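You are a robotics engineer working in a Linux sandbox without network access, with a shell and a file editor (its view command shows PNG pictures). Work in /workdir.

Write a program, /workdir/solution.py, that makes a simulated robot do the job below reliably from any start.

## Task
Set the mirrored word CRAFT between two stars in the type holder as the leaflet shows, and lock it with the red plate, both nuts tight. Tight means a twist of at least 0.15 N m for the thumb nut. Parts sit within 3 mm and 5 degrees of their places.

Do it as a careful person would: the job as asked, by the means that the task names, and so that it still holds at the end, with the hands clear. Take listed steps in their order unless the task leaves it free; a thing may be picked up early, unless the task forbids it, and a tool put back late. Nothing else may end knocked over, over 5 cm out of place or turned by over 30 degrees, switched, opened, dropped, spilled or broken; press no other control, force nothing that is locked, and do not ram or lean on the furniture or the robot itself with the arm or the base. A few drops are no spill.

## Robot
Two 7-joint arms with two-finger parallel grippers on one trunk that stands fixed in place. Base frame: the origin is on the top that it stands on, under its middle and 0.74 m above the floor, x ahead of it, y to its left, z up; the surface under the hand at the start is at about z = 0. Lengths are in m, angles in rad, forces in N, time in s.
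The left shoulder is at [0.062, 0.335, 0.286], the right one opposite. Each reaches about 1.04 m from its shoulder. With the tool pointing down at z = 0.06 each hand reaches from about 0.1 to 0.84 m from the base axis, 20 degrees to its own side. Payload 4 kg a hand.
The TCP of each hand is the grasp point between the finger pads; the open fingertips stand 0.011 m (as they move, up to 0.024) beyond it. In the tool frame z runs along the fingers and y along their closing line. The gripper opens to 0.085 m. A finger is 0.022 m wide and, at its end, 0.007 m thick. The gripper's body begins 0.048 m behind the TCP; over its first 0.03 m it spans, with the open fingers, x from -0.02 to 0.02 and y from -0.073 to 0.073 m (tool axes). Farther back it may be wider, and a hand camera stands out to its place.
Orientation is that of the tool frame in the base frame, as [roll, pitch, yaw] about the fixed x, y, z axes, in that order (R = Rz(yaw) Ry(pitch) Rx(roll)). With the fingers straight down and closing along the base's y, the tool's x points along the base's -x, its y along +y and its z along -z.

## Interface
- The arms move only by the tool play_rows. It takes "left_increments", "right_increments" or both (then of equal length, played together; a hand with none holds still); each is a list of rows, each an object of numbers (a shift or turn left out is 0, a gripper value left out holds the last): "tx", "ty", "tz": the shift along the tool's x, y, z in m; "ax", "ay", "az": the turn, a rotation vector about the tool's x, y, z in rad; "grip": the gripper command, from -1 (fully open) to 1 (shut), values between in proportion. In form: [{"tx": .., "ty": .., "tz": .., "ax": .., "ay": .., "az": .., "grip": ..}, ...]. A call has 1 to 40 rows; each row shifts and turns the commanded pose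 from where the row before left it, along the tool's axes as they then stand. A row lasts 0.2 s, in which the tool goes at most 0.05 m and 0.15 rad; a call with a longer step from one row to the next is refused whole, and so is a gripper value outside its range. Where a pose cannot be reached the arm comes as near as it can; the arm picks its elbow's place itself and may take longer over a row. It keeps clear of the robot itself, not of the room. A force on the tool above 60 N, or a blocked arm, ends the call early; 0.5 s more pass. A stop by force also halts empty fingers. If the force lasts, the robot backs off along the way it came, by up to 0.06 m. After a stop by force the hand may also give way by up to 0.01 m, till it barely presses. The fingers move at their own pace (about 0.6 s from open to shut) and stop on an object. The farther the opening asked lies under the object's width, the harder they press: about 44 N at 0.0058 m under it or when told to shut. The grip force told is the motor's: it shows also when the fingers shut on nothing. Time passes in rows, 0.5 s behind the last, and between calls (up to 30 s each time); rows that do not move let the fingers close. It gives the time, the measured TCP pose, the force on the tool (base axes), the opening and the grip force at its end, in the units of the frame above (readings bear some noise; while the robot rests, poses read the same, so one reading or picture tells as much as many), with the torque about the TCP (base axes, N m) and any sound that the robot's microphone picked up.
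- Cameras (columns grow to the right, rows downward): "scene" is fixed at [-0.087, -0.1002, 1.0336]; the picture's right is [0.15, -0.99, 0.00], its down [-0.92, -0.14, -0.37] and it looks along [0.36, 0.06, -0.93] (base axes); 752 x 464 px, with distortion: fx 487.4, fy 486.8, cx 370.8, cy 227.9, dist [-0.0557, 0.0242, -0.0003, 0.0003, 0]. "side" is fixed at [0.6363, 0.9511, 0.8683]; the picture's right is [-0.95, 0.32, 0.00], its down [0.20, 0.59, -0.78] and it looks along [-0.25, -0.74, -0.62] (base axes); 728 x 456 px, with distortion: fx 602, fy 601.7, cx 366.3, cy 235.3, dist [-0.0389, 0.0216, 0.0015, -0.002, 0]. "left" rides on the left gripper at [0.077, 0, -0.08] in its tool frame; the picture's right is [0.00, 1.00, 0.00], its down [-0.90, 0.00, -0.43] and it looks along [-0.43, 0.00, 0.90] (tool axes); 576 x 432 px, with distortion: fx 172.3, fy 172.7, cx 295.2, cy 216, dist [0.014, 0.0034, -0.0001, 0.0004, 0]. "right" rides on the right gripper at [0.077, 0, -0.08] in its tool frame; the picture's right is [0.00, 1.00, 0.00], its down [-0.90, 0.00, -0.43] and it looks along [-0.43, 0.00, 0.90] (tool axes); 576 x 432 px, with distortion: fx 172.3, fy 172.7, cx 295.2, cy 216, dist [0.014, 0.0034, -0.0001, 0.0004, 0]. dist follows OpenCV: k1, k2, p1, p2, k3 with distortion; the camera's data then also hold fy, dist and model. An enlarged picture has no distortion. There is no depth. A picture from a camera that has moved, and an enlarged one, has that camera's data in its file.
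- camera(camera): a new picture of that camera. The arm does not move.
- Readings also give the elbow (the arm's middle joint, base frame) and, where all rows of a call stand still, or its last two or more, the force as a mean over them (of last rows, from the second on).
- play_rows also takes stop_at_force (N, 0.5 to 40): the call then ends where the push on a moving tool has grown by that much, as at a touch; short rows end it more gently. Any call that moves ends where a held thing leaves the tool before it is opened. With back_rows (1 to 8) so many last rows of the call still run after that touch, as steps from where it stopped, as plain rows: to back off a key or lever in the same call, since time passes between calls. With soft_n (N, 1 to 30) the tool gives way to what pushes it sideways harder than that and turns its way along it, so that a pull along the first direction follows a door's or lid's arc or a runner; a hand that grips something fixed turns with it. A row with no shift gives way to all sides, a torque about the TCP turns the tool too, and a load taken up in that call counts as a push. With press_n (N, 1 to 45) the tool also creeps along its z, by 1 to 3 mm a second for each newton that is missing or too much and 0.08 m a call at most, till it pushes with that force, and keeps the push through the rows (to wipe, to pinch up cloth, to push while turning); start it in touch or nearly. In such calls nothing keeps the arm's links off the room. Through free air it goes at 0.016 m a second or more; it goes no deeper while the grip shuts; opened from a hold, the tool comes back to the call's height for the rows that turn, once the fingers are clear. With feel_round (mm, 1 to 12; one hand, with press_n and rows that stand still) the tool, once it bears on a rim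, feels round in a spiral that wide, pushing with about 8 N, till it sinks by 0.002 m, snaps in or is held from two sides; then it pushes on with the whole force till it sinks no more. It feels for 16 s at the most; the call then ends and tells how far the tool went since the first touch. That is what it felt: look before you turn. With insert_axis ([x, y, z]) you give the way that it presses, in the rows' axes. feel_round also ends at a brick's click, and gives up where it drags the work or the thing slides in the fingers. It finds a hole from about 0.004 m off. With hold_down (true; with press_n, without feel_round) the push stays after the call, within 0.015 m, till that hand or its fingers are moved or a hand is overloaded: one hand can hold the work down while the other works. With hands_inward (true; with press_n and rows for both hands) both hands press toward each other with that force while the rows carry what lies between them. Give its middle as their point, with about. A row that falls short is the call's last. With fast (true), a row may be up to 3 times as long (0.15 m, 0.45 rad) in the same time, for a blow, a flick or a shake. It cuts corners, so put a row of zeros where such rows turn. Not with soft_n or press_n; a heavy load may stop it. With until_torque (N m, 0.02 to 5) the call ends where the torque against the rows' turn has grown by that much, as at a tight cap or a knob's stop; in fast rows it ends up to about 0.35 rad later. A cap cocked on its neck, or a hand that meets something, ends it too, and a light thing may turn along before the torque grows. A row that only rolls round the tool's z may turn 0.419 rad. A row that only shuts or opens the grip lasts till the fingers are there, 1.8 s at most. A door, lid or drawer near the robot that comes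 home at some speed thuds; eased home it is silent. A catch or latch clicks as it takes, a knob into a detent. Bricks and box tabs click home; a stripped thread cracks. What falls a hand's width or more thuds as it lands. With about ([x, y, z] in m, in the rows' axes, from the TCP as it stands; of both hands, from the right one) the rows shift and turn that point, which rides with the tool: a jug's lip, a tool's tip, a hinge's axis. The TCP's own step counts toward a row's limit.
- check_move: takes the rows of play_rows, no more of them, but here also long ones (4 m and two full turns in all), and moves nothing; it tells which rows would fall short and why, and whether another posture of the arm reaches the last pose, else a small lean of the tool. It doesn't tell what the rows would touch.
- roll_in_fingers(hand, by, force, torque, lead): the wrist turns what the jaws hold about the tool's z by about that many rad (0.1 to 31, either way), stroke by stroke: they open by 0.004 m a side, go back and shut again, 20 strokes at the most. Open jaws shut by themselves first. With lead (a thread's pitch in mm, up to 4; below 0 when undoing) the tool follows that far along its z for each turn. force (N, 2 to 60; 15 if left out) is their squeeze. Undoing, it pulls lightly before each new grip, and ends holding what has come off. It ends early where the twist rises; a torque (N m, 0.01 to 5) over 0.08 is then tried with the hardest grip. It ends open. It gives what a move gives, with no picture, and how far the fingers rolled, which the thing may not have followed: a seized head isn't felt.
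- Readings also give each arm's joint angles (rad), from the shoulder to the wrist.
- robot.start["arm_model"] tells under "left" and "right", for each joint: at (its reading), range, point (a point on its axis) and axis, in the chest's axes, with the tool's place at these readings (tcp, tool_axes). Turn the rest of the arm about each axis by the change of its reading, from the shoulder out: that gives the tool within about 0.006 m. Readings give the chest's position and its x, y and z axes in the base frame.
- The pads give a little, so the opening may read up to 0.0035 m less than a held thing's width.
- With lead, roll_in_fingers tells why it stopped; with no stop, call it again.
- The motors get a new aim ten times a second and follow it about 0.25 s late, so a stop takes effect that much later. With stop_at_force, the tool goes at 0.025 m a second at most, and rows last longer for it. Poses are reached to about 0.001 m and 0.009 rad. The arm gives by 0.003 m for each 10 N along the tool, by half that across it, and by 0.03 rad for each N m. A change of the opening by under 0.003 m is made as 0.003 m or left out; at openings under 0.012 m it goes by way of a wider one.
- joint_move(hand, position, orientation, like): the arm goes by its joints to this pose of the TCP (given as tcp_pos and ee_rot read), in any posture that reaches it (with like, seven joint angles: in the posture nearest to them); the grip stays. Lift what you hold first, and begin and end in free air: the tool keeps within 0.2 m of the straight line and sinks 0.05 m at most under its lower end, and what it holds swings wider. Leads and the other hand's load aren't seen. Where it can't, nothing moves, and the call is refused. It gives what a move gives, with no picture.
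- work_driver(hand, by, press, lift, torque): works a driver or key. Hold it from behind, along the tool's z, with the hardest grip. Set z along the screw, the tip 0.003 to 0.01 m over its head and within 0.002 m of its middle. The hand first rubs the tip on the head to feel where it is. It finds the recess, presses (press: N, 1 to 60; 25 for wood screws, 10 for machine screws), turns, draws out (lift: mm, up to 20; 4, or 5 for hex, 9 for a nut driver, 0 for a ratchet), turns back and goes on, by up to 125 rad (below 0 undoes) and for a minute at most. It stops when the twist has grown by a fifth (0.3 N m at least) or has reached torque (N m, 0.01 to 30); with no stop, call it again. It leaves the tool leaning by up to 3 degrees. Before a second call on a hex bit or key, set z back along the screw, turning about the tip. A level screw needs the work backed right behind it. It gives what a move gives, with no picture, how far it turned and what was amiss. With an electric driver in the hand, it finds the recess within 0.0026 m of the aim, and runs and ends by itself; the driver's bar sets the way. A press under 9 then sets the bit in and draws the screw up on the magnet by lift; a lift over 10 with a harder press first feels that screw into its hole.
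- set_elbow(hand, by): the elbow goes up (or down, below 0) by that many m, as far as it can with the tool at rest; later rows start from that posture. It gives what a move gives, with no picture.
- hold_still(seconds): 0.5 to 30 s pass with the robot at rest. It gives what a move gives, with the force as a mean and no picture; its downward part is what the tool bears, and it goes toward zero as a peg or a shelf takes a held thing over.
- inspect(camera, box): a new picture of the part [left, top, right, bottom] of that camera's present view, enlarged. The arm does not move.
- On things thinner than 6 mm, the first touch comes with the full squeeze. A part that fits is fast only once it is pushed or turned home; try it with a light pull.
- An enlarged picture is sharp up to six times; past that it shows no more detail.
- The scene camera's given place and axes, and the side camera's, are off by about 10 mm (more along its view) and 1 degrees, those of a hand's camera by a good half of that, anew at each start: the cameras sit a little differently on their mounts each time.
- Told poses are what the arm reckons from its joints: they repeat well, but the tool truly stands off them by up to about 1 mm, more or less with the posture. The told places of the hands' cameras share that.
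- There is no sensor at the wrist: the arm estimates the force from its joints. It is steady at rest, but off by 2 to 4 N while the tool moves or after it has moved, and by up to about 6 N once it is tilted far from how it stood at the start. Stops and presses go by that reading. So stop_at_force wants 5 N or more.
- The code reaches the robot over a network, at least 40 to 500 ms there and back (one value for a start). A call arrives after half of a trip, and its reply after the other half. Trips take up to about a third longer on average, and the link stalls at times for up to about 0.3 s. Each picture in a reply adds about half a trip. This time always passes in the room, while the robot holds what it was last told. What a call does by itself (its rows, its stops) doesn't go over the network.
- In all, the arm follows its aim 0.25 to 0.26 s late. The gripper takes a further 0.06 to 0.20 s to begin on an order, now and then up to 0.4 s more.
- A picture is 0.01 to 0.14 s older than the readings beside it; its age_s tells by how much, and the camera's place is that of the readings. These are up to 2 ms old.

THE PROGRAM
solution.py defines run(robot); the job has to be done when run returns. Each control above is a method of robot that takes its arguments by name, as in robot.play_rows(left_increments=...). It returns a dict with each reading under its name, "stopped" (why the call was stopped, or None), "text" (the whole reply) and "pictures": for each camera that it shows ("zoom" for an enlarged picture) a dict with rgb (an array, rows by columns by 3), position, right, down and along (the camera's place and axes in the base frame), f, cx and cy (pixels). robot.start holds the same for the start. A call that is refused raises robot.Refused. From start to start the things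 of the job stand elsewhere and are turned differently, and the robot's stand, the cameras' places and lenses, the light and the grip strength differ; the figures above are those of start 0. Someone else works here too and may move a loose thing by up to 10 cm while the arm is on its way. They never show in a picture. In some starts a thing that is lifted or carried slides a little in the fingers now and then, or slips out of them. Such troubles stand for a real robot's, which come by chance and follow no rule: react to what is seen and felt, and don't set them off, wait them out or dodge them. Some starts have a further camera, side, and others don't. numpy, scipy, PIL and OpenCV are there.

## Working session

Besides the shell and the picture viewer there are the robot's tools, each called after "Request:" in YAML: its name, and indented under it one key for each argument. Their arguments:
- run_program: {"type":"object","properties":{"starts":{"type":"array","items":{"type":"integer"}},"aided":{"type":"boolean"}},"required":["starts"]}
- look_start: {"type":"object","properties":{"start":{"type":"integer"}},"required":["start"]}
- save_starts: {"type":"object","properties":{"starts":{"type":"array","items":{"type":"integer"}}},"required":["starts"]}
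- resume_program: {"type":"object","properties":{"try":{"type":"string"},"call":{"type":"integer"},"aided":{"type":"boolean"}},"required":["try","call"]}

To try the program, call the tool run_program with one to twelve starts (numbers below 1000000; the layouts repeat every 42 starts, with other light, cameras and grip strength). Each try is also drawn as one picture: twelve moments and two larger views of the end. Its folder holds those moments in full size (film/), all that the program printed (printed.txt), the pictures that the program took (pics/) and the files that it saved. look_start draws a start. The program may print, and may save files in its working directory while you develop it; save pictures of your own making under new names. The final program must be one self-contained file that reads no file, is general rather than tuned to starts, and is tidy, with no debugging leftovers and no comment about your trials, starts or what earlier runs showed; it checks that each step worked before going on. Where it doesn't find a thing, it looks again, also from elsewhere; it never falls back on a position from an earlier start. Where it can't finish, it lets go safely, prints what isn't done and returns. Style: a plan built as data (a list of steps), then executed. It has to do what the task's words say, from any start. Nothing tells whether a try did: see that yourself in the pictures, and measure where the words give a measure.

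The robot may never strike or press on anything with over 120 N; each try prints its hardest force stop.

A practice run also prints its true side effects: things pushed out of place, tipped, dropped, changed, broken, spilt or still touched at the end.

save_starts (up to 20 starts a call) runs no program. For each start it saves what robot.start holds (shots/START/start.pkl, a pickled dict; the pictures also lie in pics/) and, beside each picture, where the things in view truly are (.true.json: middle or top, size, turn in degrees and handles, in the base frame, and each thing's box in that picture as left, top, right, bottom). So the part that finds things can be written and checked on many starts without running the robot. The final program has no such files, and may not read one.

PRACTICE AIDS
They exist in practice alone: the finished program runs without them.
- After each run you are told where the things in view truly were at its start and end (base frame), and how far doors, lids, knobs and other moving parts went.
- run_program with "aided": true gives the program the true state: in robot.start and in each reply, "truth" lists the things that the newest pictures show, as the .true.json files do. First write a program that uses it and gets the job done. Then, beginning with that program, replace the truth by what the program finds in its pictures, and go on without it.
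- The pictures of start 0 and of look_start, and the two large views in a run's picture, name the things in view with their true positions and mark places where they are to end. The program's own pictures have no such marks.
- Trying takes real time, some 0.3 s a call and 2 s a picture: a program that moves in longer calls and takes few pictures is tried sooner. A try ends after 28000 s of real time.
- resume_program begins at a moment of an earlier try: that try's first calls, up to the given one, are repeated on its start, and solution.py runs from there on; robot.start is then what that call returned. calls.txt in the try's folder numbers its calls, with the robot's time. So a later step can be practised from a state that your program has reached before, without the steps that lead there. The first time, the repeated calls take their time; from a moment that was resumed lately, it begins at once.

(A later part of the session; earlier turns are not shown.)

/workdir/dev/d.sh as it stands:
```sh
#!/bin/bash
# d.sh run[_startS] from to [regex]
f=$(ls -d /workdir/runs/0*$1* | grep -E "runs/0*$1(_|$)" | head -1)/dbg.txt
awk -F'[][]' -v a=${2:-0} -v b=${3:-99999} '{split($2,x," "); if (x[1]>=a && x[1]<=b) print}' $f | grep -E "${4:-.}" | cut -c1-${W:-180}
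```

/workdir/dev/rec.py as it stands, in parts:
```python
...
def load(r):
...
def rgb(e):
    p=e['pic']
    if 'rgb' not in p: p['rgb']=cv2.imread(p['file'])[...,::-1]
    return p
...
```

View /workdir/runs/029_start108/film.png

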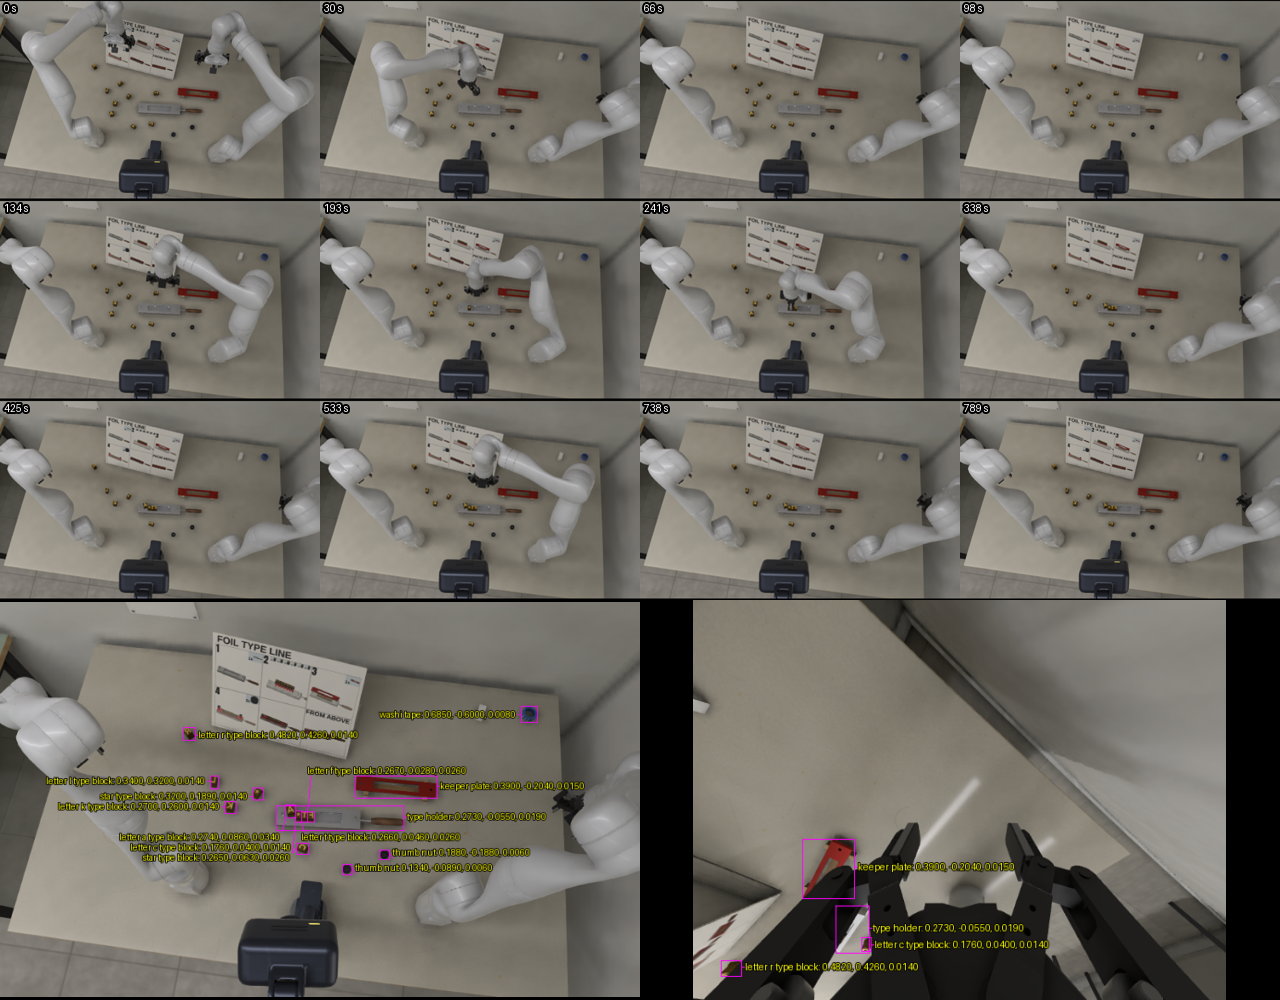

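```bash
cd /workdir/dev && W=170 ./d.sh 29_start105 157 175 'recognise|supports|spots' | head -12; W=170 ./d.sh 29_start106 207 230 'recognise|supports|choose' | head -14; cat > tint.py <<'E'
import sys; sys.path.insert(0,'/workdir/dev')
from rec import *
rows=[]
for run,idx in [a.split(':') for a in sys.argv[1:]]:
    st,E=load(run); e=E[int(idx)-1]; im=rgb(e)['rgb'].astype(np.float32)
    L=np.log(cv2.GaussianBlur(im,(0,0),1)+15)
    y=L[...,1]-L[...,2]; r=L[...,0]-L[...,1]; l=L.mean(2)
    g=lambda a,lo,hi: cv2.applyColorMap(np.clip((a-lo)/(hi-lo)*255,0,255).astype(np.uint8),cv2.COLORMAP_TURBO)
    rows.append(cv2.resize(np.hstack([im[...,::-1].astype(np.uint8),g(y,0,1),g(r,0,1),g(l-np.percentile(l,70),-1.6,0)]),None,fx=0.66,fy=0.66,interpolation=cv2.INTER_AREA))
cv2.imwrite('/workdir/v/a.png',np.vstack(rows))
E
W=150 ./d.sh 29_start108 184 186 'spots|leaflet'; W=150 ./d.sh 29_start103 440 470 'measure_holder|measure_load' | cut -c1-60
```

```text
[158  57 250.8] spots small thing 5 
[158  57 250.8] spots nut 2 
[159  58 250.8]   supports [0.18]
[159  58 250.8] recognise small thing (253.6 130.6 0.0|-0.0) 
[160  59 250.8]   supports [0.25]
[160  59 250.8] recognise small thing (112.7 650.6 0.0|-0.0) (3.1s)
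[165  60 265.2] spots small thing 7 
[165  60 265.2] spots nut 0 
[166  61 265.2]   supports []
[166  61 265.2] recognise small thing (254.0 133.9 0.0|-0.0) 
[171  62 277.0] spots small thing 3 
[171  62 277.0] spots nut 2 
[209  71 265.9]   supports [0.81, 0.72, 0.5, 0.45, 0.43, 0.42]
[209  71 265.9] recognise K (319.4 209.8 0.0|-94.6) 
[215  73 278.3]   supports [0.89, 0.83, 0.51, 0.27]
[215  73 278.3] recognise R (333.8 235.9 0.0|-96.6) 
[215  73 278.3] choose R (333.8 235.9 0.0|-96.6) right final True q [0.63 1.12 0.04 0.34 0.  ] goal (18.0 0.0 12.0|-0.0) 
[221  74 292.5]   supports [0.89, 0.79, 0.5, 0.45, 0.42, 0.41]
[221  74 292.5] recognise K (319.0 209.6 0.0|-94.7) 
[227  76 303.3]   supports [0.89, 0.83, 0.42, 0.36]
[227  76 303.3] recognise R (333.9 236.1 0.0|-96.5) 
[227  76 303.3] choose R (333.9 236.1 0.0|-96.5) right final True q [0.63 1.12 0.04 0.34 0.  ] goal (18.0 0.0 12.0|-0.0) 
[185  63 262.0] find_leaflet 0.39 (567.7 140.8 0.0|-96.6) 
[185  63 262.0] spots small thing 3 
[185  63 262.0] spots nut 1 
[185  63 262.0] scan KNOWN plate(387.1 -216.8 12.0|91.6) plate rest(387.1 -216.8 0.0|91.6) *(264.6 63.5 12.0|-85.9) C(175.1 39.0 0.0|-12.9) T(265.2 46
[446 119 585.2] measure_holder True (512.3 -46.5 0.0|177.8) 
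[447 120 585.2] measure_load hold [-0.70 -0.02 -27.52|-0.4 -
[461 123 601.6] measure_holder True (512.2 -45.9 0.0|177.9) 
```

```bash
cd /workdir/dev; wc -l p*.py hook.py; cat p0_models.py p1_vision.py
```

```text
  262 p0_models.py
  226 p1_vision.py
  286 p2_arm.py
  362 p3_cell.py
  451 p4_job.py
    8 pm.py
  100 hook.py
 1695 total
"""Set the mirrored word CRAFT between two stars in the type holder and lock it with plate and nuts.

The job is the list of steps in PLAN at the end of this file.  Things are found by matching their
look in the pictures, and are then measured by fitting their edges in enlarged hand-camera pictures.
Poses are 4 x 4 matrices in the base frame; lengths are in m, except in the models, which are in mm.
"""
from copy import copy
from dataclasses import dataclass, field, replace
from itertools import islice, product
from operator import itemgetter

import cv2
import numpy as np
from scipy.spatial.transform import Rotation

MM = 0.001
WORD = "*CRAFT*"
first = itemgetter(0)


# ---------------------------------------------------------------- poses

def shift(x=0.0, y=0.0, z=0.0):
    pose = np.eye(4)
    pose[:3, 3] = x, y, z
    return pose


def turn(x=0.0, y=0.0, z=0.0):
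    pose = np.eye(4)
    pose[:3, :3] = Rotation.from_rotvec([x, y, z]).as_matrix()
    return pose


def nudge(step):
    """The pose given by three shifts and a rotation vector."""
    return shift(*step[:3]) @ turn(*step[3:6])


def step_between(a, b):
    """The shifts and the rotation vector, in a's axes, that lead from a to b."""
    change = inverse(a) @ b
    return np.r_[change[:3, 3], Rotation.from_matrix(change[:3, :3]).as_rotvec()]


def inverse(pose):
    return np.linalg.inv(pose)


def carry(pose, points):
    return np.asarray(points) @ pose[:3, :3].T + pose[:3, 3]


def heading(pose):
    """The turn of a pose about the vertical, read from its y axis, which a tilt leaves level."""
    return np.arctan2(-pose[0, 1], pose[1, 1])


def upright(pose, z):
    """The pose laid flat at height z."""
    return shift(pose[0, 3], pose[1, 3], z) @ turn(z=heading(pose))


def apart(a, b):
    """The level distance between two poses."""
    return np.hypot(*(a[:2, 3] - b[:2, 3]))


def near(a, b, length, angle):
    step = step_between(a, b)
    return np.linalg.norm(step[:3]) < length and np.linalg.norm(step[3:]) < angle


def wrap(angle):
    return (angle + np.pi) % (2 * np.pi) - np.pi


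# ---------------------------------------------------------------- what the things are like (mm)

TABLE, BROWN, GOLD, RED = (186, 176, 154), (90, 64, 22), (215, 180, 85), (145, 35, 27)
STEEL, SHADE, WOOD, BLACK = (168, 165, 158), (135, 133, 128), (128, 92, 68), (36, 36, 38)
LIGHTNESS, REDNESS, YELLOWNESS = np.array([(0.33, 0.34, 0.33), (2, -2, 0), (1, 1, -2)])     # of log R, G and B
PLAIN = (LIGHTNESS, REDNESS, YELLOWNESS)
GREYISH = (0.05 * LIGHTNESS, 0.1 * REDNESS, YELLOWNESS)     # steel is as light as its glare, but never yellow
GILT = (0.5 * LIGHTNESS, 0.2 * REDNESS, LIGHTNESS + 0.7 * YELLOWNESS)      # gold stands out from brown and table
ALWAYS, FACING, AVERTED = 0, 1, -1      # when an edge shows, by how the face under it is turned to the camera

GLYPHS = {      # outlines as they stand mirrored on the blocks, holes after the outer line
    "*": [[(r * np.sin(k * np.pi / 5), r * np.cos(k * np.pi / 5)) for k, r in enumerate((6.63, 2.99) * 5)]],
    "C": [[(-1.23, 8.98), (-4.1, 7.97), (-6.16, 6.1), (-3.82, 3.5), (-2.29, 4.91), (-0.82, 5.4), (0.67, 5.24),
           (2.03, 4.44), (3.18, 2.95), (3.8, 1.03), (3.8, -1.03), (3.18, -2.95), (2.03, -4.44), (0.67, -5.24),
           (-0.82, -5.4), (-2.29, -4.91), (-3.82, -3.5), (-6.16, -6.1), (-4.1, -7.97), (-1.23, -8.98),
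           (1.78, -8.66), (4.39, -7.14), (6.33, -4.65), (7.33, -1.6), (7.33, 1.6), (6.33, 4.65), (4.39, 7.14),
           (1.78, 8.66)]],
    "R": [[(7.93, 9.11), (-0.92, 9.0), (-2.31, 8.83), (-3.62, 8.41), (-4.82, 7.72), (-5.86, 6.76), (-6.58, 5.62),
           (-7.0, 4.29), (-7.03, 2.86), (-6.64, 1.49), (-5.92, 0.33), (-4.85, -0.72), (-3.05, -1.69),
           (-7.87, -9.11), (-3.71, -9.11), (0.95, -1.97), (4.41, -1.97), (4.41, -9.11), (7.93, -9.11)],
          [(-3.5, 3.82), (-3.17, 4.45), (-2.55, 4.99), (-1.48, 5.45), (4.41, 5.45), (4.41, 1.55), (-1.47, 1.55),
           (-2.66, 2.07), (-3.21, 2.64), (-3.47, 3.14)]],
    "A": [[(-2.06, 9.08), (-9.39, -9.08), (-5.6, -9.08), (-4.1, -5.35), (4.1, -5.35), (5.6, -9.08), (9.39, -9.08),
           (2.06, 9.08)], [(0, 4.87), (2.7, -1.85), (-2.7, -1.85)]],
    "F": [[(-7.05, 9.03), (-7.05, 5.5), (3.34, 5.5), (3.34, 1.36), (-3.88, 1.36), (-3.88, -2.15), (3.34, -2.15),
           (3.34, -9.03), (6.85, -9.03), (6.85, 9.03)]],
    "T": [[(-7.6, 9.05), (-7.6, 5.5), (-1.78, 5.5), (-1.78, -9.05), (1.78, -9.05), (1.78, 5.5), (7.6, 5.5),
           (7.6, 9.05)]],
    "K": [[(-8.75, 9.08), (2.19, 0), (-8.75, -9.08), (-3.28, -9.08), (4.74, -2.4), (4.74, -9.08), (8.23, -9.08),
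           (8.23, 9.08), (4.74, 9.08), (4.74, 2.4), (-3.28, 9.08)]],
    "L": [[(6.06, 9.05), (2.57, 9.05), (2.57, -5.49), (-6.1, -5.49), (-6.1, -9.05), (6.06, -9.05)]],
}
BLOCK_WIDTH = {"*": 16, "C": 19, "R": 20, "A": 22, "F": 17, "T": 18, "K": 21, "L": 15}
BLOCK_BODY, BLOCK_FOOT, FOOT_TOP, BODY_TOP, GLYPH_TOP = 22, 30, 8, 26.7, 28
RELIEF = GLYPH_TOP - BODY_TOP
ROUNDING = 1.05         # the radius of a block's edges
SLOT_LENGTH, SLOT_WIDTH, SLOT_FLOOR, HOLDER_TOP = 132, 31.4, 12, 20
SLOT_ROOM = 130         # the length that the slot has below its mouth
STUD_X, STUD_TOP, THREAD_TOP, PITCH = 102, 38, 32, 1.0
PLATE_WIDTH, PLATE_THICK, REST_TOP, PLATE_TOP = 44, 6, 12, 26
NUT_WIDTH, NUT_HOLE, NUT_TOP = 24, 6.6, 12
LEAFLET_SLOPE = np.radians(60)


def rectangle(length, width, x=0, y=0):
    return np.array([(-1, -1), (1, -1), (1, 1), (-1, 1)]) * (length / 2, width / 2) + (x, y)


def circle(diameter, x=0, y=0, corners=20):
    angles = np.arange(corners) * 2 * np.pi / corners
    return np.c_[np.cos(angles), np.sin(angles)] * diameter / 2 + (x, y)


def stroke(start, end, width):
    start, end = np.array(start, float), np.array(end, float)
    side = (end - start)[::-1] * (-1, 1) * width / 2 / np.linalg.norm(end - start)
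    return np.array([start - side, end - side, end + side, start + side])


def rim(corners, z, contrast=(0, 0, 0), shows=ALWAYS, piece=3.0, hole=False, radius=0.0, doubt=0.0):
    """Cut an outline into pieces, a row each: middle, half span, outward normal, contrast, shows, radius, doubt.

    The contrast is the colour of the material less that of what lies beside it, or zero if that varies.
    A rounded edge is given by its axis and its radius.  The doubt is how far above or below z the edge
    may seem to lie, depending on how the face under it is lit.
    """
    corners = np.array(corners, float)
    following = np.roll(corners, -1, 0)
    clockwise = np.sum(corners[:, 0] * following[:, 1] - corners[:, 1] * following[:, 0]) < 0
    outward = -1 if clockwise != hole else 1
    contrast = np.array(contrast) / max(np.linalg.norm(contrast), 1)
    rows = []
    for a, b in zip(corners, following):
        length = np.linalg.norm(b - a)
        count = max(1, round(length / piece))
        normal = outward * np.array([b[1] - a[1], a[0] - b[0], 0]) / length
        for k in range(count):
            middle, span = a + (b - a) * (k + 0.5) / count, (b - a) * 0.35 / count
            rows.append([*np.r_[middle, z, span, 0] * MM, *normal, *contrast, shows, radius * MM, doubt * MM])
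    return np.array(rows)


def moved(edges, pose):
    """Pieces of edge, given in the frame in which their thing has this pose."""
    return np.c_[carry(pose, edges[:, :3]), edges[:, 3:6] @ pose[:3, :3].T, edges[:, 6:9] @ pose[:3, :3].T, edges[:, 9:]]


@dataclass
class Solid:
    """A box with rounded edges: the pose of its middle, the half sizes of its core, the radius round that."""
    pose: np.ndarray
    half: np.ndarray
    radius: float = 0.0

    def at(self, pose):
        return Solid(pose @ self.pose, self.half, self.radius)

    def corners(self):
        return carry(self.pose, np.array(list(product((-1, 1), repeat=3))) * (self.half + self.radius))

    def distance(self, points):
        beyond = np.abs((points - self.pose[:3, 3]) @ self.pose[:3, :3]) - self.half
        return np.linalg.norm(np.maximum(beyond, 0), axis=-1) + np.minimum(beyond.max(-1), 0) - self.radius


def cuboid(xs, ys, zs, radius=0):
    """The solid that spans these ranges (mm)."""
    low, high = np.array([xs, ys, zs], float).T * MM
    return Solid(shift(*(low + high) / 2), np.abs(high - low) / 2 - radius * MM, radius * MM)


@dataclass(eq=False)
class Model:
    """A kind of thing, in a frame at the middle of its underside."""
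    name: str
    window: tuple           # middle x, height, length and width of the plane patch in which its look is given
    paint: list             # layers of (outlines, colour) on the table's colour
    solids: list = field(default_factory=list)
    edges: np.ndarray = None
    repeat: float = 2 * np.pi       # the turn after which it looks the same again
    slope: float = 0.0
    mix: tuple = PLAIN              # the tones by which it is told


def block_model(glyph):
    width = BLOCK_WIDTH[glyph]
    dark = np.subtract(BROWN, TABLE)
    edges = [rim(line, GLYPH_TOP - doubt, np.subtract(GOLD, BROWN), shows, hole=k > 0, doubt=doubt)
             for k, line in enumerate(GLYPHS[glyph]) for shows, doubt in ((AVERTED, 0), (FACING, RELIEF / 2))]
    edges += [rim(rectangle(width - 2 * ROUNDING, depth - 2 * ROUNDING), z, dark, shows, 5, radius=ROUNDING)
              for depth, z, shows in ((BLOCK_BODY, BODY_TOP - ROUNDING, AVERTED), (BLOCK_FOOT, ROUNDING, FACING))]
    across = (-width / 2, width / 2)
    return Model(glyph, (0, GLYPH_TOP, width - 2, BLOCK_BODY - 2),
                 [([rectangle(width + 1, BLOCK_FOOT)], BROWN), (GLYPHS[glyph], GOLD)],
                 [cuboid(across, (-BLOCK_BODY / 2, BLOCK_BODY / 2), (0, GLYPH_TOP)),
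                  cuboid(across, (-BLOCK_FOOT / 2, BLOCK_FOOT / 2), (0, FOOT_TOP))], np.vstack(edges), mix=GILT)


BLOCKS = {glyph: block_model(glyph) for glyph in GLYPHS}
SPOT = Model(
    "small thing", (0, 18, 48, 48), [([circle(29)], BROWN), ([circle(14)], (140, 108, 48))],
    [cuboid((-15, 15), (-15, 15), (0, 30))], repeat=0)
HOLDER = Model(
    "holder", (60, HOLDER_TOP, 384, 84),
    [([rectangle(248, 68), rectangle(126, 30, 184)], (160, 153, 136)), ([rectangle(236, 56)], STEEL),
     ([rectangle(36, 6, 135)], STEEL), ([rectangle(SLOT_LENGTH, SLOT_WIDTH)], SHADE),
     ([rectangle(SLOT_LENGTH - 4, SLOT_WIDTH - 4)], STEEL), ([rectangle(92, 20, 193)], WOOD)],
    [cuboid((-118, 118), (-28, 28), (0, HOLDER_TOP)), cuboid((118, 241), (-11, 11), (0, 22)),
     *(cuboid((x - 3, x + 3), (-3, 3), (0, STUD_TOP)) for x in (-STUD_X, STUD_X))],
    np.vstack([rim(rectangle(235.6, 55.9), HOLDER_TOP, piece=8),
               rim(rectangle(SLOT_LENGTH, SLOT_WIDTH), HOLDER_TOP, (1, 1, 1), FACING, 8, hole=True)]),
    mix=GREYISH)
PLATE_LINES = [rectangle(232, PLATE_WIDTH), rectangle(SLOT_LENGTH, 23.5)]
PLATE = Model(
    "plate", (0, PLATE_THICK, 260, 72), [(PLATE_LINES, RED)],
    [cuboid((-116, 116), (-PLATE_WIDTH / 2, PLATE_WIDTH / 2), (0, PLATE_THICK))],
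    np.vstack([rim(line, z, (1, -2, -1), shows, 8, hole=k > 0) for k, line in enumerate(PLATE_LINES)
               for z, shows in ((PLATE_THICK, AVERTED), (0, FACING))]), repeat=np.pi)
REST = Model(
    "plate rest", (0, REST_TOP, 184, 64), [],
    [cuboid((-92, 92), (-10, 10), (0, REST_TOP)), *(cuboid((x - 7, x + 7), (-32, 32), (0, REST_TOP)) for x in (-85, 85))])
NUT = Model(
    "nut", (0, 6, 44, 44), [([circle(27)], BLACK)], [cuboid((-12, 12), (-12, 12), (0, NUT_TOP))],
    np.vstack([rim(circle(NUT_WIDTH), NUT_TOP, (-1, -1, -1), AVERTED, 4),
               rim(circle(NUT_WIDTH), 0, (-1, -1, -1), FACING, 4),
               rim(circle(NUT_HOLE, corners=10), NUT_TOP, (1, 1, 1), hole=True)]),
    repeat=0)
SMALL = (SPOT, NUT, *BLOCKS.values())
LEAFLET = Model(
    "leaflet", (0, 132, 412, 292),
    [([rectangle(430, 310)], (215, 210, 198)),
     ([stroke((-196, 134), (8, 134), 17), stroke((70, -22), (198, -22), 13), stroke((-38, 113), (64, 113), 10),
       stroke((-194, 46), (-113, 31), 21)], (140, 137, 128)),
     ([stroke((-49, 38), (50, 20), 23), stroke((75, 39), (157, 25), 16), stroke((165, 24), (197, 20), 8),
       stroke((-106, -106), (-75, -111), 8)], (172, 166, 150)),
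     ([stroke((-195, -90), (-115, -104), 22)], (170, 135, 118)),
     ([stroke((77, 54), (156, 41), 14), stroke((-26, 38), (27, 32), 9)], (150, 70, 65)),
     ([stroke((-60, -74), (20, -88), 20), stroke((73, -88), (155, -88), 19)], (95, 52, 44)),
     ([stroke((-105, 29), (-74, 25), 8), stroke((-26, 49), (28, 41), 13), stroke((29, -91), (60, -94), 8),
       stroke((163, -88), (197, -88), 8)], (80, 62, 44)),
     ([rectangle(9, 20, x, y) for x, y in ((-194, 105), (-58, 104), (76, 105), (-194, -26))], (85, 83, 78)),
     ([circle(24, -83, -27)], (52, 52, 50))],
    [Solid(shift(z=0.132) @ turn(x=LEAFLET_SLOPE), np.array([0.21, 0.153, 0.004])),
     cuboid((-210, 210), (-76, 117), (0, 10)), cuboid((-210, 210), (20, 90), (0, 160))], slope=LEAFLET_SLOPE)
WALL = cuboid((-2000, 2000), (190, 1000), (0, 2000))        # behind the leaflet, in the leaflet's frame


# ---------------------------------------------------------------- seeing

class View:
    """A picture with the pose of its camera."""

    def __init__(self, picture, correction=np.eye(4)):
        told = shift(*picture["position"])
        axes = np.array([picture["right"], picture["down"], picture["along"]]).T
        told[:3, :3] = Rotation.from_matrix(axes).as_matrix()
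        self.told, self.pose = told, told @ correction
        self.focus = np.array([picture["f"], picture.get("fy", picture["f"])])
        self.centre = np.array([picture["cx"], picture["cy"]])
        self.lens = picture.get("dist", np.zeros(5))
        self.rgb = np.asarray(picture["rgb"], np.float32)
        self.clear = np.ones(self.rgb.shape[:2], np.uint8)

    def without(self, solids):
        """The same view with what these solids hide left out of account."""
        view = copy(self)
        view.clear = self.clear.copy()
        for corners in (solid.corners() for solid in solids):
            if self.depth(corners).min() > 0.004:
                cv2.fillConvexPoly(view.clear, cv2.convexHull(self.pixels(corners).astype(np.int32)), 0)
        return view

    def within(self, inside):
        """The same view, but only where it shows places on the table that pass the test."""
        view = copy(self)
        flat = (np.dstack(np.indices(self.clear.shape)[::-1]) - self.centre) / self.focus
        rays = np.dstack([flat, np.ones(self.clear.shape)]) @ self.pose[:3, :3].T
        view.clear = self.clear * inside(self.pose[:3, 3] + rays * self.pose[2, 3] / np.maximum(-rays[..., 2:], 0.001))
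        return view

    def depth(self, points):
        return (points - self.pose[:3, 3]) @ self.pose[:3, 2]

    def pixels(self, points, pose=None):
        pose = self.pose if pose is None else pose
        local = (points - pose[:3, 3]) @ pose[:3, :3]
        flat = local[..., :2] / np.maximum(local[..., 2:], 0.001)
        square = np.minimum((flat * flat).sum(-1, keepdims=True), 5.0)
        return flat * (1 + square * (self.lens[0] + square * self.lens[1])) * self.focus + self.centre

    def read(self, image, pixels):
        """The image's values at a grid of pixels, and which of them are in plain view."""
        pixels = np.clip(pixels, -9, 9999).astype(np.float32)
        values = cv2.remap(image, pixels, None, cv2.INTER_LINEAR, borderMode=cv2.BORDER_REPLICATE)
        return values, cv2.remap(self.clear, pixels, None, cv2.INTER_NEAREST) > 0

    def shows(self, points):
        """Which of the points are in plain view."""
        return self.read(self.rgb, self.pixels(np.atleast_2d(points))[None])[1][0]

    def paleness(self, points):
        """How far from brown the picture is at these points."""
        red, _, blue = self.read(self.rgb, self.pixels(points)[None])[0][0].T
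        return np.mean(blue / (red + 1))

    def smoothed(self, model, size, point):
        """The picture's tones with no detail finer than the given size at that point."""
        pixels = size * self.focus[0] / np.linalg.norm(point - self.pose[:3, 3])
        return cv2.GaussianBlur(tones(self.rgb, model.mix), (0, 0), max(0.4 * pixels, 0.3))


def tones(rgb, mix):
    """Mixtures of the colours on a log scale, so that exposure and colour cast only add a constant."""
    return np.log(np.asarray(rgb, np.float32) + 15) @ np.float32(mix).T


def pattern(model, cell):
    """The model's look in tones, on a grid of the given cell size."""
    middle, _, length, width = model.window
    size = np.round(np.array([length, width]) * MM / cell).astype(int)
    canvas = np.full((size[1] * 4, size[0] * 4, 3), TABLE, np.uint8)
    for outlines, colour in model.paint:
        lines = [(np.array(line) - (middle, 0)) * 4 * MM / cell + size * 2 - 0.5 for line in outlines]
        cv2.fillPoly(canvas, [np.round(line * 16).astype(np.int32) for line in lines], colour, cv2.LINE_AA, 4)
    look = cv2.resize(cv2.GaussianBlur(tones(canvas, model.mix), (0, 0), 1.5), tuple(size), interpolation=cv2.INTER_AREA)
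    return look - look.mean((0, 1))


def likeness(view, image, model, look, pose, reach, cell):
    """How like the model the picture is (at most 1) when it is shifted from the pose by up to reach.

    Gives a grid of scores and the grid of the places that they are for.
    """
    middle = pose @ shift(model.window[0] * MM, 0, model.window[1] * MM)
    plane = middle @ turn(x=model.slope)
    counts = look.shape[1::-1] + 2 * np.ceil(np.ones(2) * reach / cell).astype(int)
    along, across = ((np.arange(n) - (n - 1) / 2) * cell for n in counts)
    grid = plane[:3, 3] + along[None, :, None] * plane[:3, 0] + across[:, None, None] * plane[:3, 1]
    patch, seen = view.read(image, view.pixels(grid))
    seen = seen.astype(np.float32)
    patch = (patch - patch.mean((0, 1))) * seen[..., None]
    rows, columns = look.shape[:2]

    def window_sums(values):
        table = cv2.integral(values, sdepth=cv2.CV_64F)
        return table[rows:, columns:] - table[rows:, :-columns] - table[:-rows, columns:] + table[:-rows, :-columns]

    def weighed_by(weights):
        return cv2.matchTemplate(seen, np.ascontiguousarray(weights), cv2.TM_CCORR)

    count = np.maximum(window_sums(seen), 1)
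    patch_sum, look_sum = window_sums(patch), np.dstack([weighed_by(look[..., k]) for k in range(3)])
    common = cv2.matchTemplate(patch, look, cv2.TM_CCORR) - (patch_sum * look_sum).sum(-1) / count
    patch_spread = window_sums((patch * patch).sum(-1)) - (patch_sum * patch_sum).sum(-1) / count
    look_spread = weighed_by((look * look).sum(-1)) - (look_sum * look_sum).sum(-1) / count
    scores = 2 * common / (patch_spread + np.maximum(look_spread, 0.7 * (look * look).sum()))
    scores *= np.minimum(count / (0.8 * rows * columns), 1)
    places = (grid[:len(scores), :scores.shape[1]] + grid[rows - 1:, columns - 1:]) / 2
    if model.slope:
        rays = places - view.pose[:3, 3]
        places = places + rays * (middle[2, 3] - places[..., 2:]) / np.minimum(rays[..., 2:], -0.001)
    return scores, places - middle[:3, 3] + pose[:3, 3]


def best_match(view, model, poses, reach, cell):
    """The score and the pose that suit the picture best when the model is shifted from any of the poses."""
    image, look = view.smoothed(model, cell, poses[len(poses) // 2][:3, 3]), pattern(model, cell)
    best = (-1.0, poses[0])
    for pose in poses:
        scores, places = likeness(view, image, model, look, pose, reach, cell)
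        top = np.unravel_index(scores.argmax(), scores.shape)
        if scores[top] > best[0]:
            best = (scores[top], shift(*places[top] - pose[:3, 3]) @ pose)
    return best


def turned(pose, span, step):
    """The pose turned about its z in steps, over the given span in all."""
    count = max(1, round(span / step))
    return [pose @ turn(z=(k - count // 2) * step) for k in range(count)]


def search(view, model, guess, reach, cell, span=None):
    """Match in a coarse and a fine pass; span limits the turns that are tried round that of the guess."""
    step = min(np.radians(10), 6 * cell / (model.window[2] * MM))
    _, pose = best_match(view, model, turned(guess, span or model.repeat, step), reach, cell)
    return best_match(view, model, turned(pose, 1.75 * step if model.repeat else 0, step / 4), 3 * cell, cell / 2)


def spots(view, model, middle, reach, least):
    """The poses of all the places that look like a small round model, the best first."""
    cell = 0.003
    image = view.smoothed(model, cell, middle[:3, 3])
    scores, places = likeness(view, image, model, pattern(model, cell), middle, reach, cell)
    peaks = (scores >= cv2.dilate(scores, np.ones((13, 13), np.uint8))) & (scores > least)
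    return [shift(*place) for place in places[peaks][np.argsort(-scores[peaks])]]


@dataclass
class Marks:
    """Where pieces of a model's edges were seen in a view."""
    view: View
    sought: np.ndarray      # the pieces that should have shown
    found: np.ndarray       # those that did
    pixels: np.ndarray
    normals: np.ndarray     # in the picture, scaled from pixels to m, and shorter where the edge is in doubt

    def misses(self, pose, camera=None):
        return ((self.view.pixels(carry(pose, self.found[:, :3]), camera) - self.pixels) * self.normals).sum(1)


def find_edges(view, edges, pose, span):
    """Seek each visible piece of edge within span of where the pose puts it."""
    middles, halves, outward = np.hsplit(moved(edges, pose)[:, :9], 3)
    facing = ((view.pose[:3, 3] - middles) * outward).sum(1)
    starts, ends = view.pixels(middles - halves), view.pixels(middles + halves)
    centres, lines = (starts + ends) / 2, ends - starts
    normals = lines[:, ::-1] * (-1, 1) / np.maximum(np.linalg.norm(lines, axis=1, keepdims=True), 1e-6)
    normals *= np.sign(((view.pixels(middles + outward * MM) - centres) * normals).sum(1, keepdims=True))
    scale = view.focus[0] / np.maximum(view.depth(middles), 0.01)
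    offsets = np.linspace(-1, 1, 41)
    extent = np.maximum(span * scale, 3.0)
    outlines = centres + normals * (edges[:, 13] * scale)[:, None]
    grid = (outlines[:, None, None] + lines[:, None, None] * np.linspace(-0.5, 0.5, 15)[None, None, :, None]
            + (normals * extent[:, None])[:, None, None] * offsets[None, :, None, None])
    colours, seen = view.read(cv2.GaussianBlur(view.rgb, (0, 0), 0.9), grid.reshape(len(edges), -1, 2))
    sought = seen.all(1) & (facing * edges[:, 12] >= 0)
    profiles = colours.reshape(len(edges), len(offsets), -1, 3).mean(2)
    fall = -np.gradient(profiles, axis=1) / (extent[:, None, None] * (offsets[1] - offsets[0]))
    any_contrast = np.hypot(fall.mean(2), 2 * (fall[..., 0] - fall[..., 2]))
    strength = np.where(edges[:, 9:12].any(1)[:, None], (fall * edges[:, None, 9:12]).sum(2), any_contrast)
    peaks = (strength[:, 1:-1] >= strength[:, :-2]) & (strength[:, 1:-1] > strength[:, 2:])
    merit = np.where(peaks, strength[:, 1:-1] * (1 - 0.5 * offsets[1:-1] ** 2), 0)
    rows, top = np.arange(len(edges)), merit.argmax(1) + 1
    before, peak, after = (strength[rows, top + k] for k in (-1, 0, 1))
    offset = offsets[top] + (offsets[1] - offsets[0]) * (after - before) / np.maximum(4 * peak - 2 * before - 2 * after, 1e-6)
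    good = sought & (merit.max(1) > max(0.8, 0.12 * np.median(merit.max(1))))
    pixels = centres + normals * (offset * extent)[:, None]
    scale *= np.hypot(1, edges[:, 14] * facing / np.linalg.norm(view.pose[:3, 3] - middles, axis=1) / 0.0001)
    return Marks(view, edges[sought], edges[good], pixels[good], (normals / scale[:, None])[good])


def least_misses(misses, spread, tolerance, change):
    """Robust least squares: improve the change, of about the given spread, that is to make the misses vanish."""
    slopes = np.array([(misses(change + probe * 0.01) - misses(change - probe * 0.01)) * 50
                       for probe in np.diag(spread)]).T
    scaled = change / np.maximum(spread, 1e-9)
    for _ in range(8):
        errors = misses(scaled * spread)
        weighted = slopes.T / (tolerance ** 2 + errors ** 2)
        scaled -= np.linalg.solve(weighted @ slopes + np.eye(len(spread)), weighted @ errors + scaled)
    return scaled * spread


def agreement(marks, misses):
    """The share of the edges that lie within a pixel, or 0.3 mm, of where they should: the lesser of x and y."""
    close = [m.found[np.abs(miss) < np.maximum(np.linalg.norm(m.normals, axis=1), 0.0003)]
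             for m, miss in zip(marks, misses)]
    agreeing, sought = ((np.vstack(pieces)[:, 6:8] ** 2).sum(0) for pieces in (close, [m.sought for m in marks]))
    return min(agreeing / np.maximum(sought, 5))


def fit(views, edges, pose, spread, span=0.002):
    """Refine a pose by its edges.  Gives the pose, the share of the edges that agree, and the marks."""
    prior, change = pose, np.zeros(6)
    for span in (span, span / 2, 0.0006):
        marks = [find_edges(view, edges, pose, span) for view in views]
        change = least_misses(lambda step: np.concatenate([m.misses(prior @ nudge(step)) for m in marks]),
                              np.array(spread), span / 4, change)
        pose = prior @ nudge(change)
    return pose, agreement(marks, [m.misses(pose) for m in marks]), marks
```

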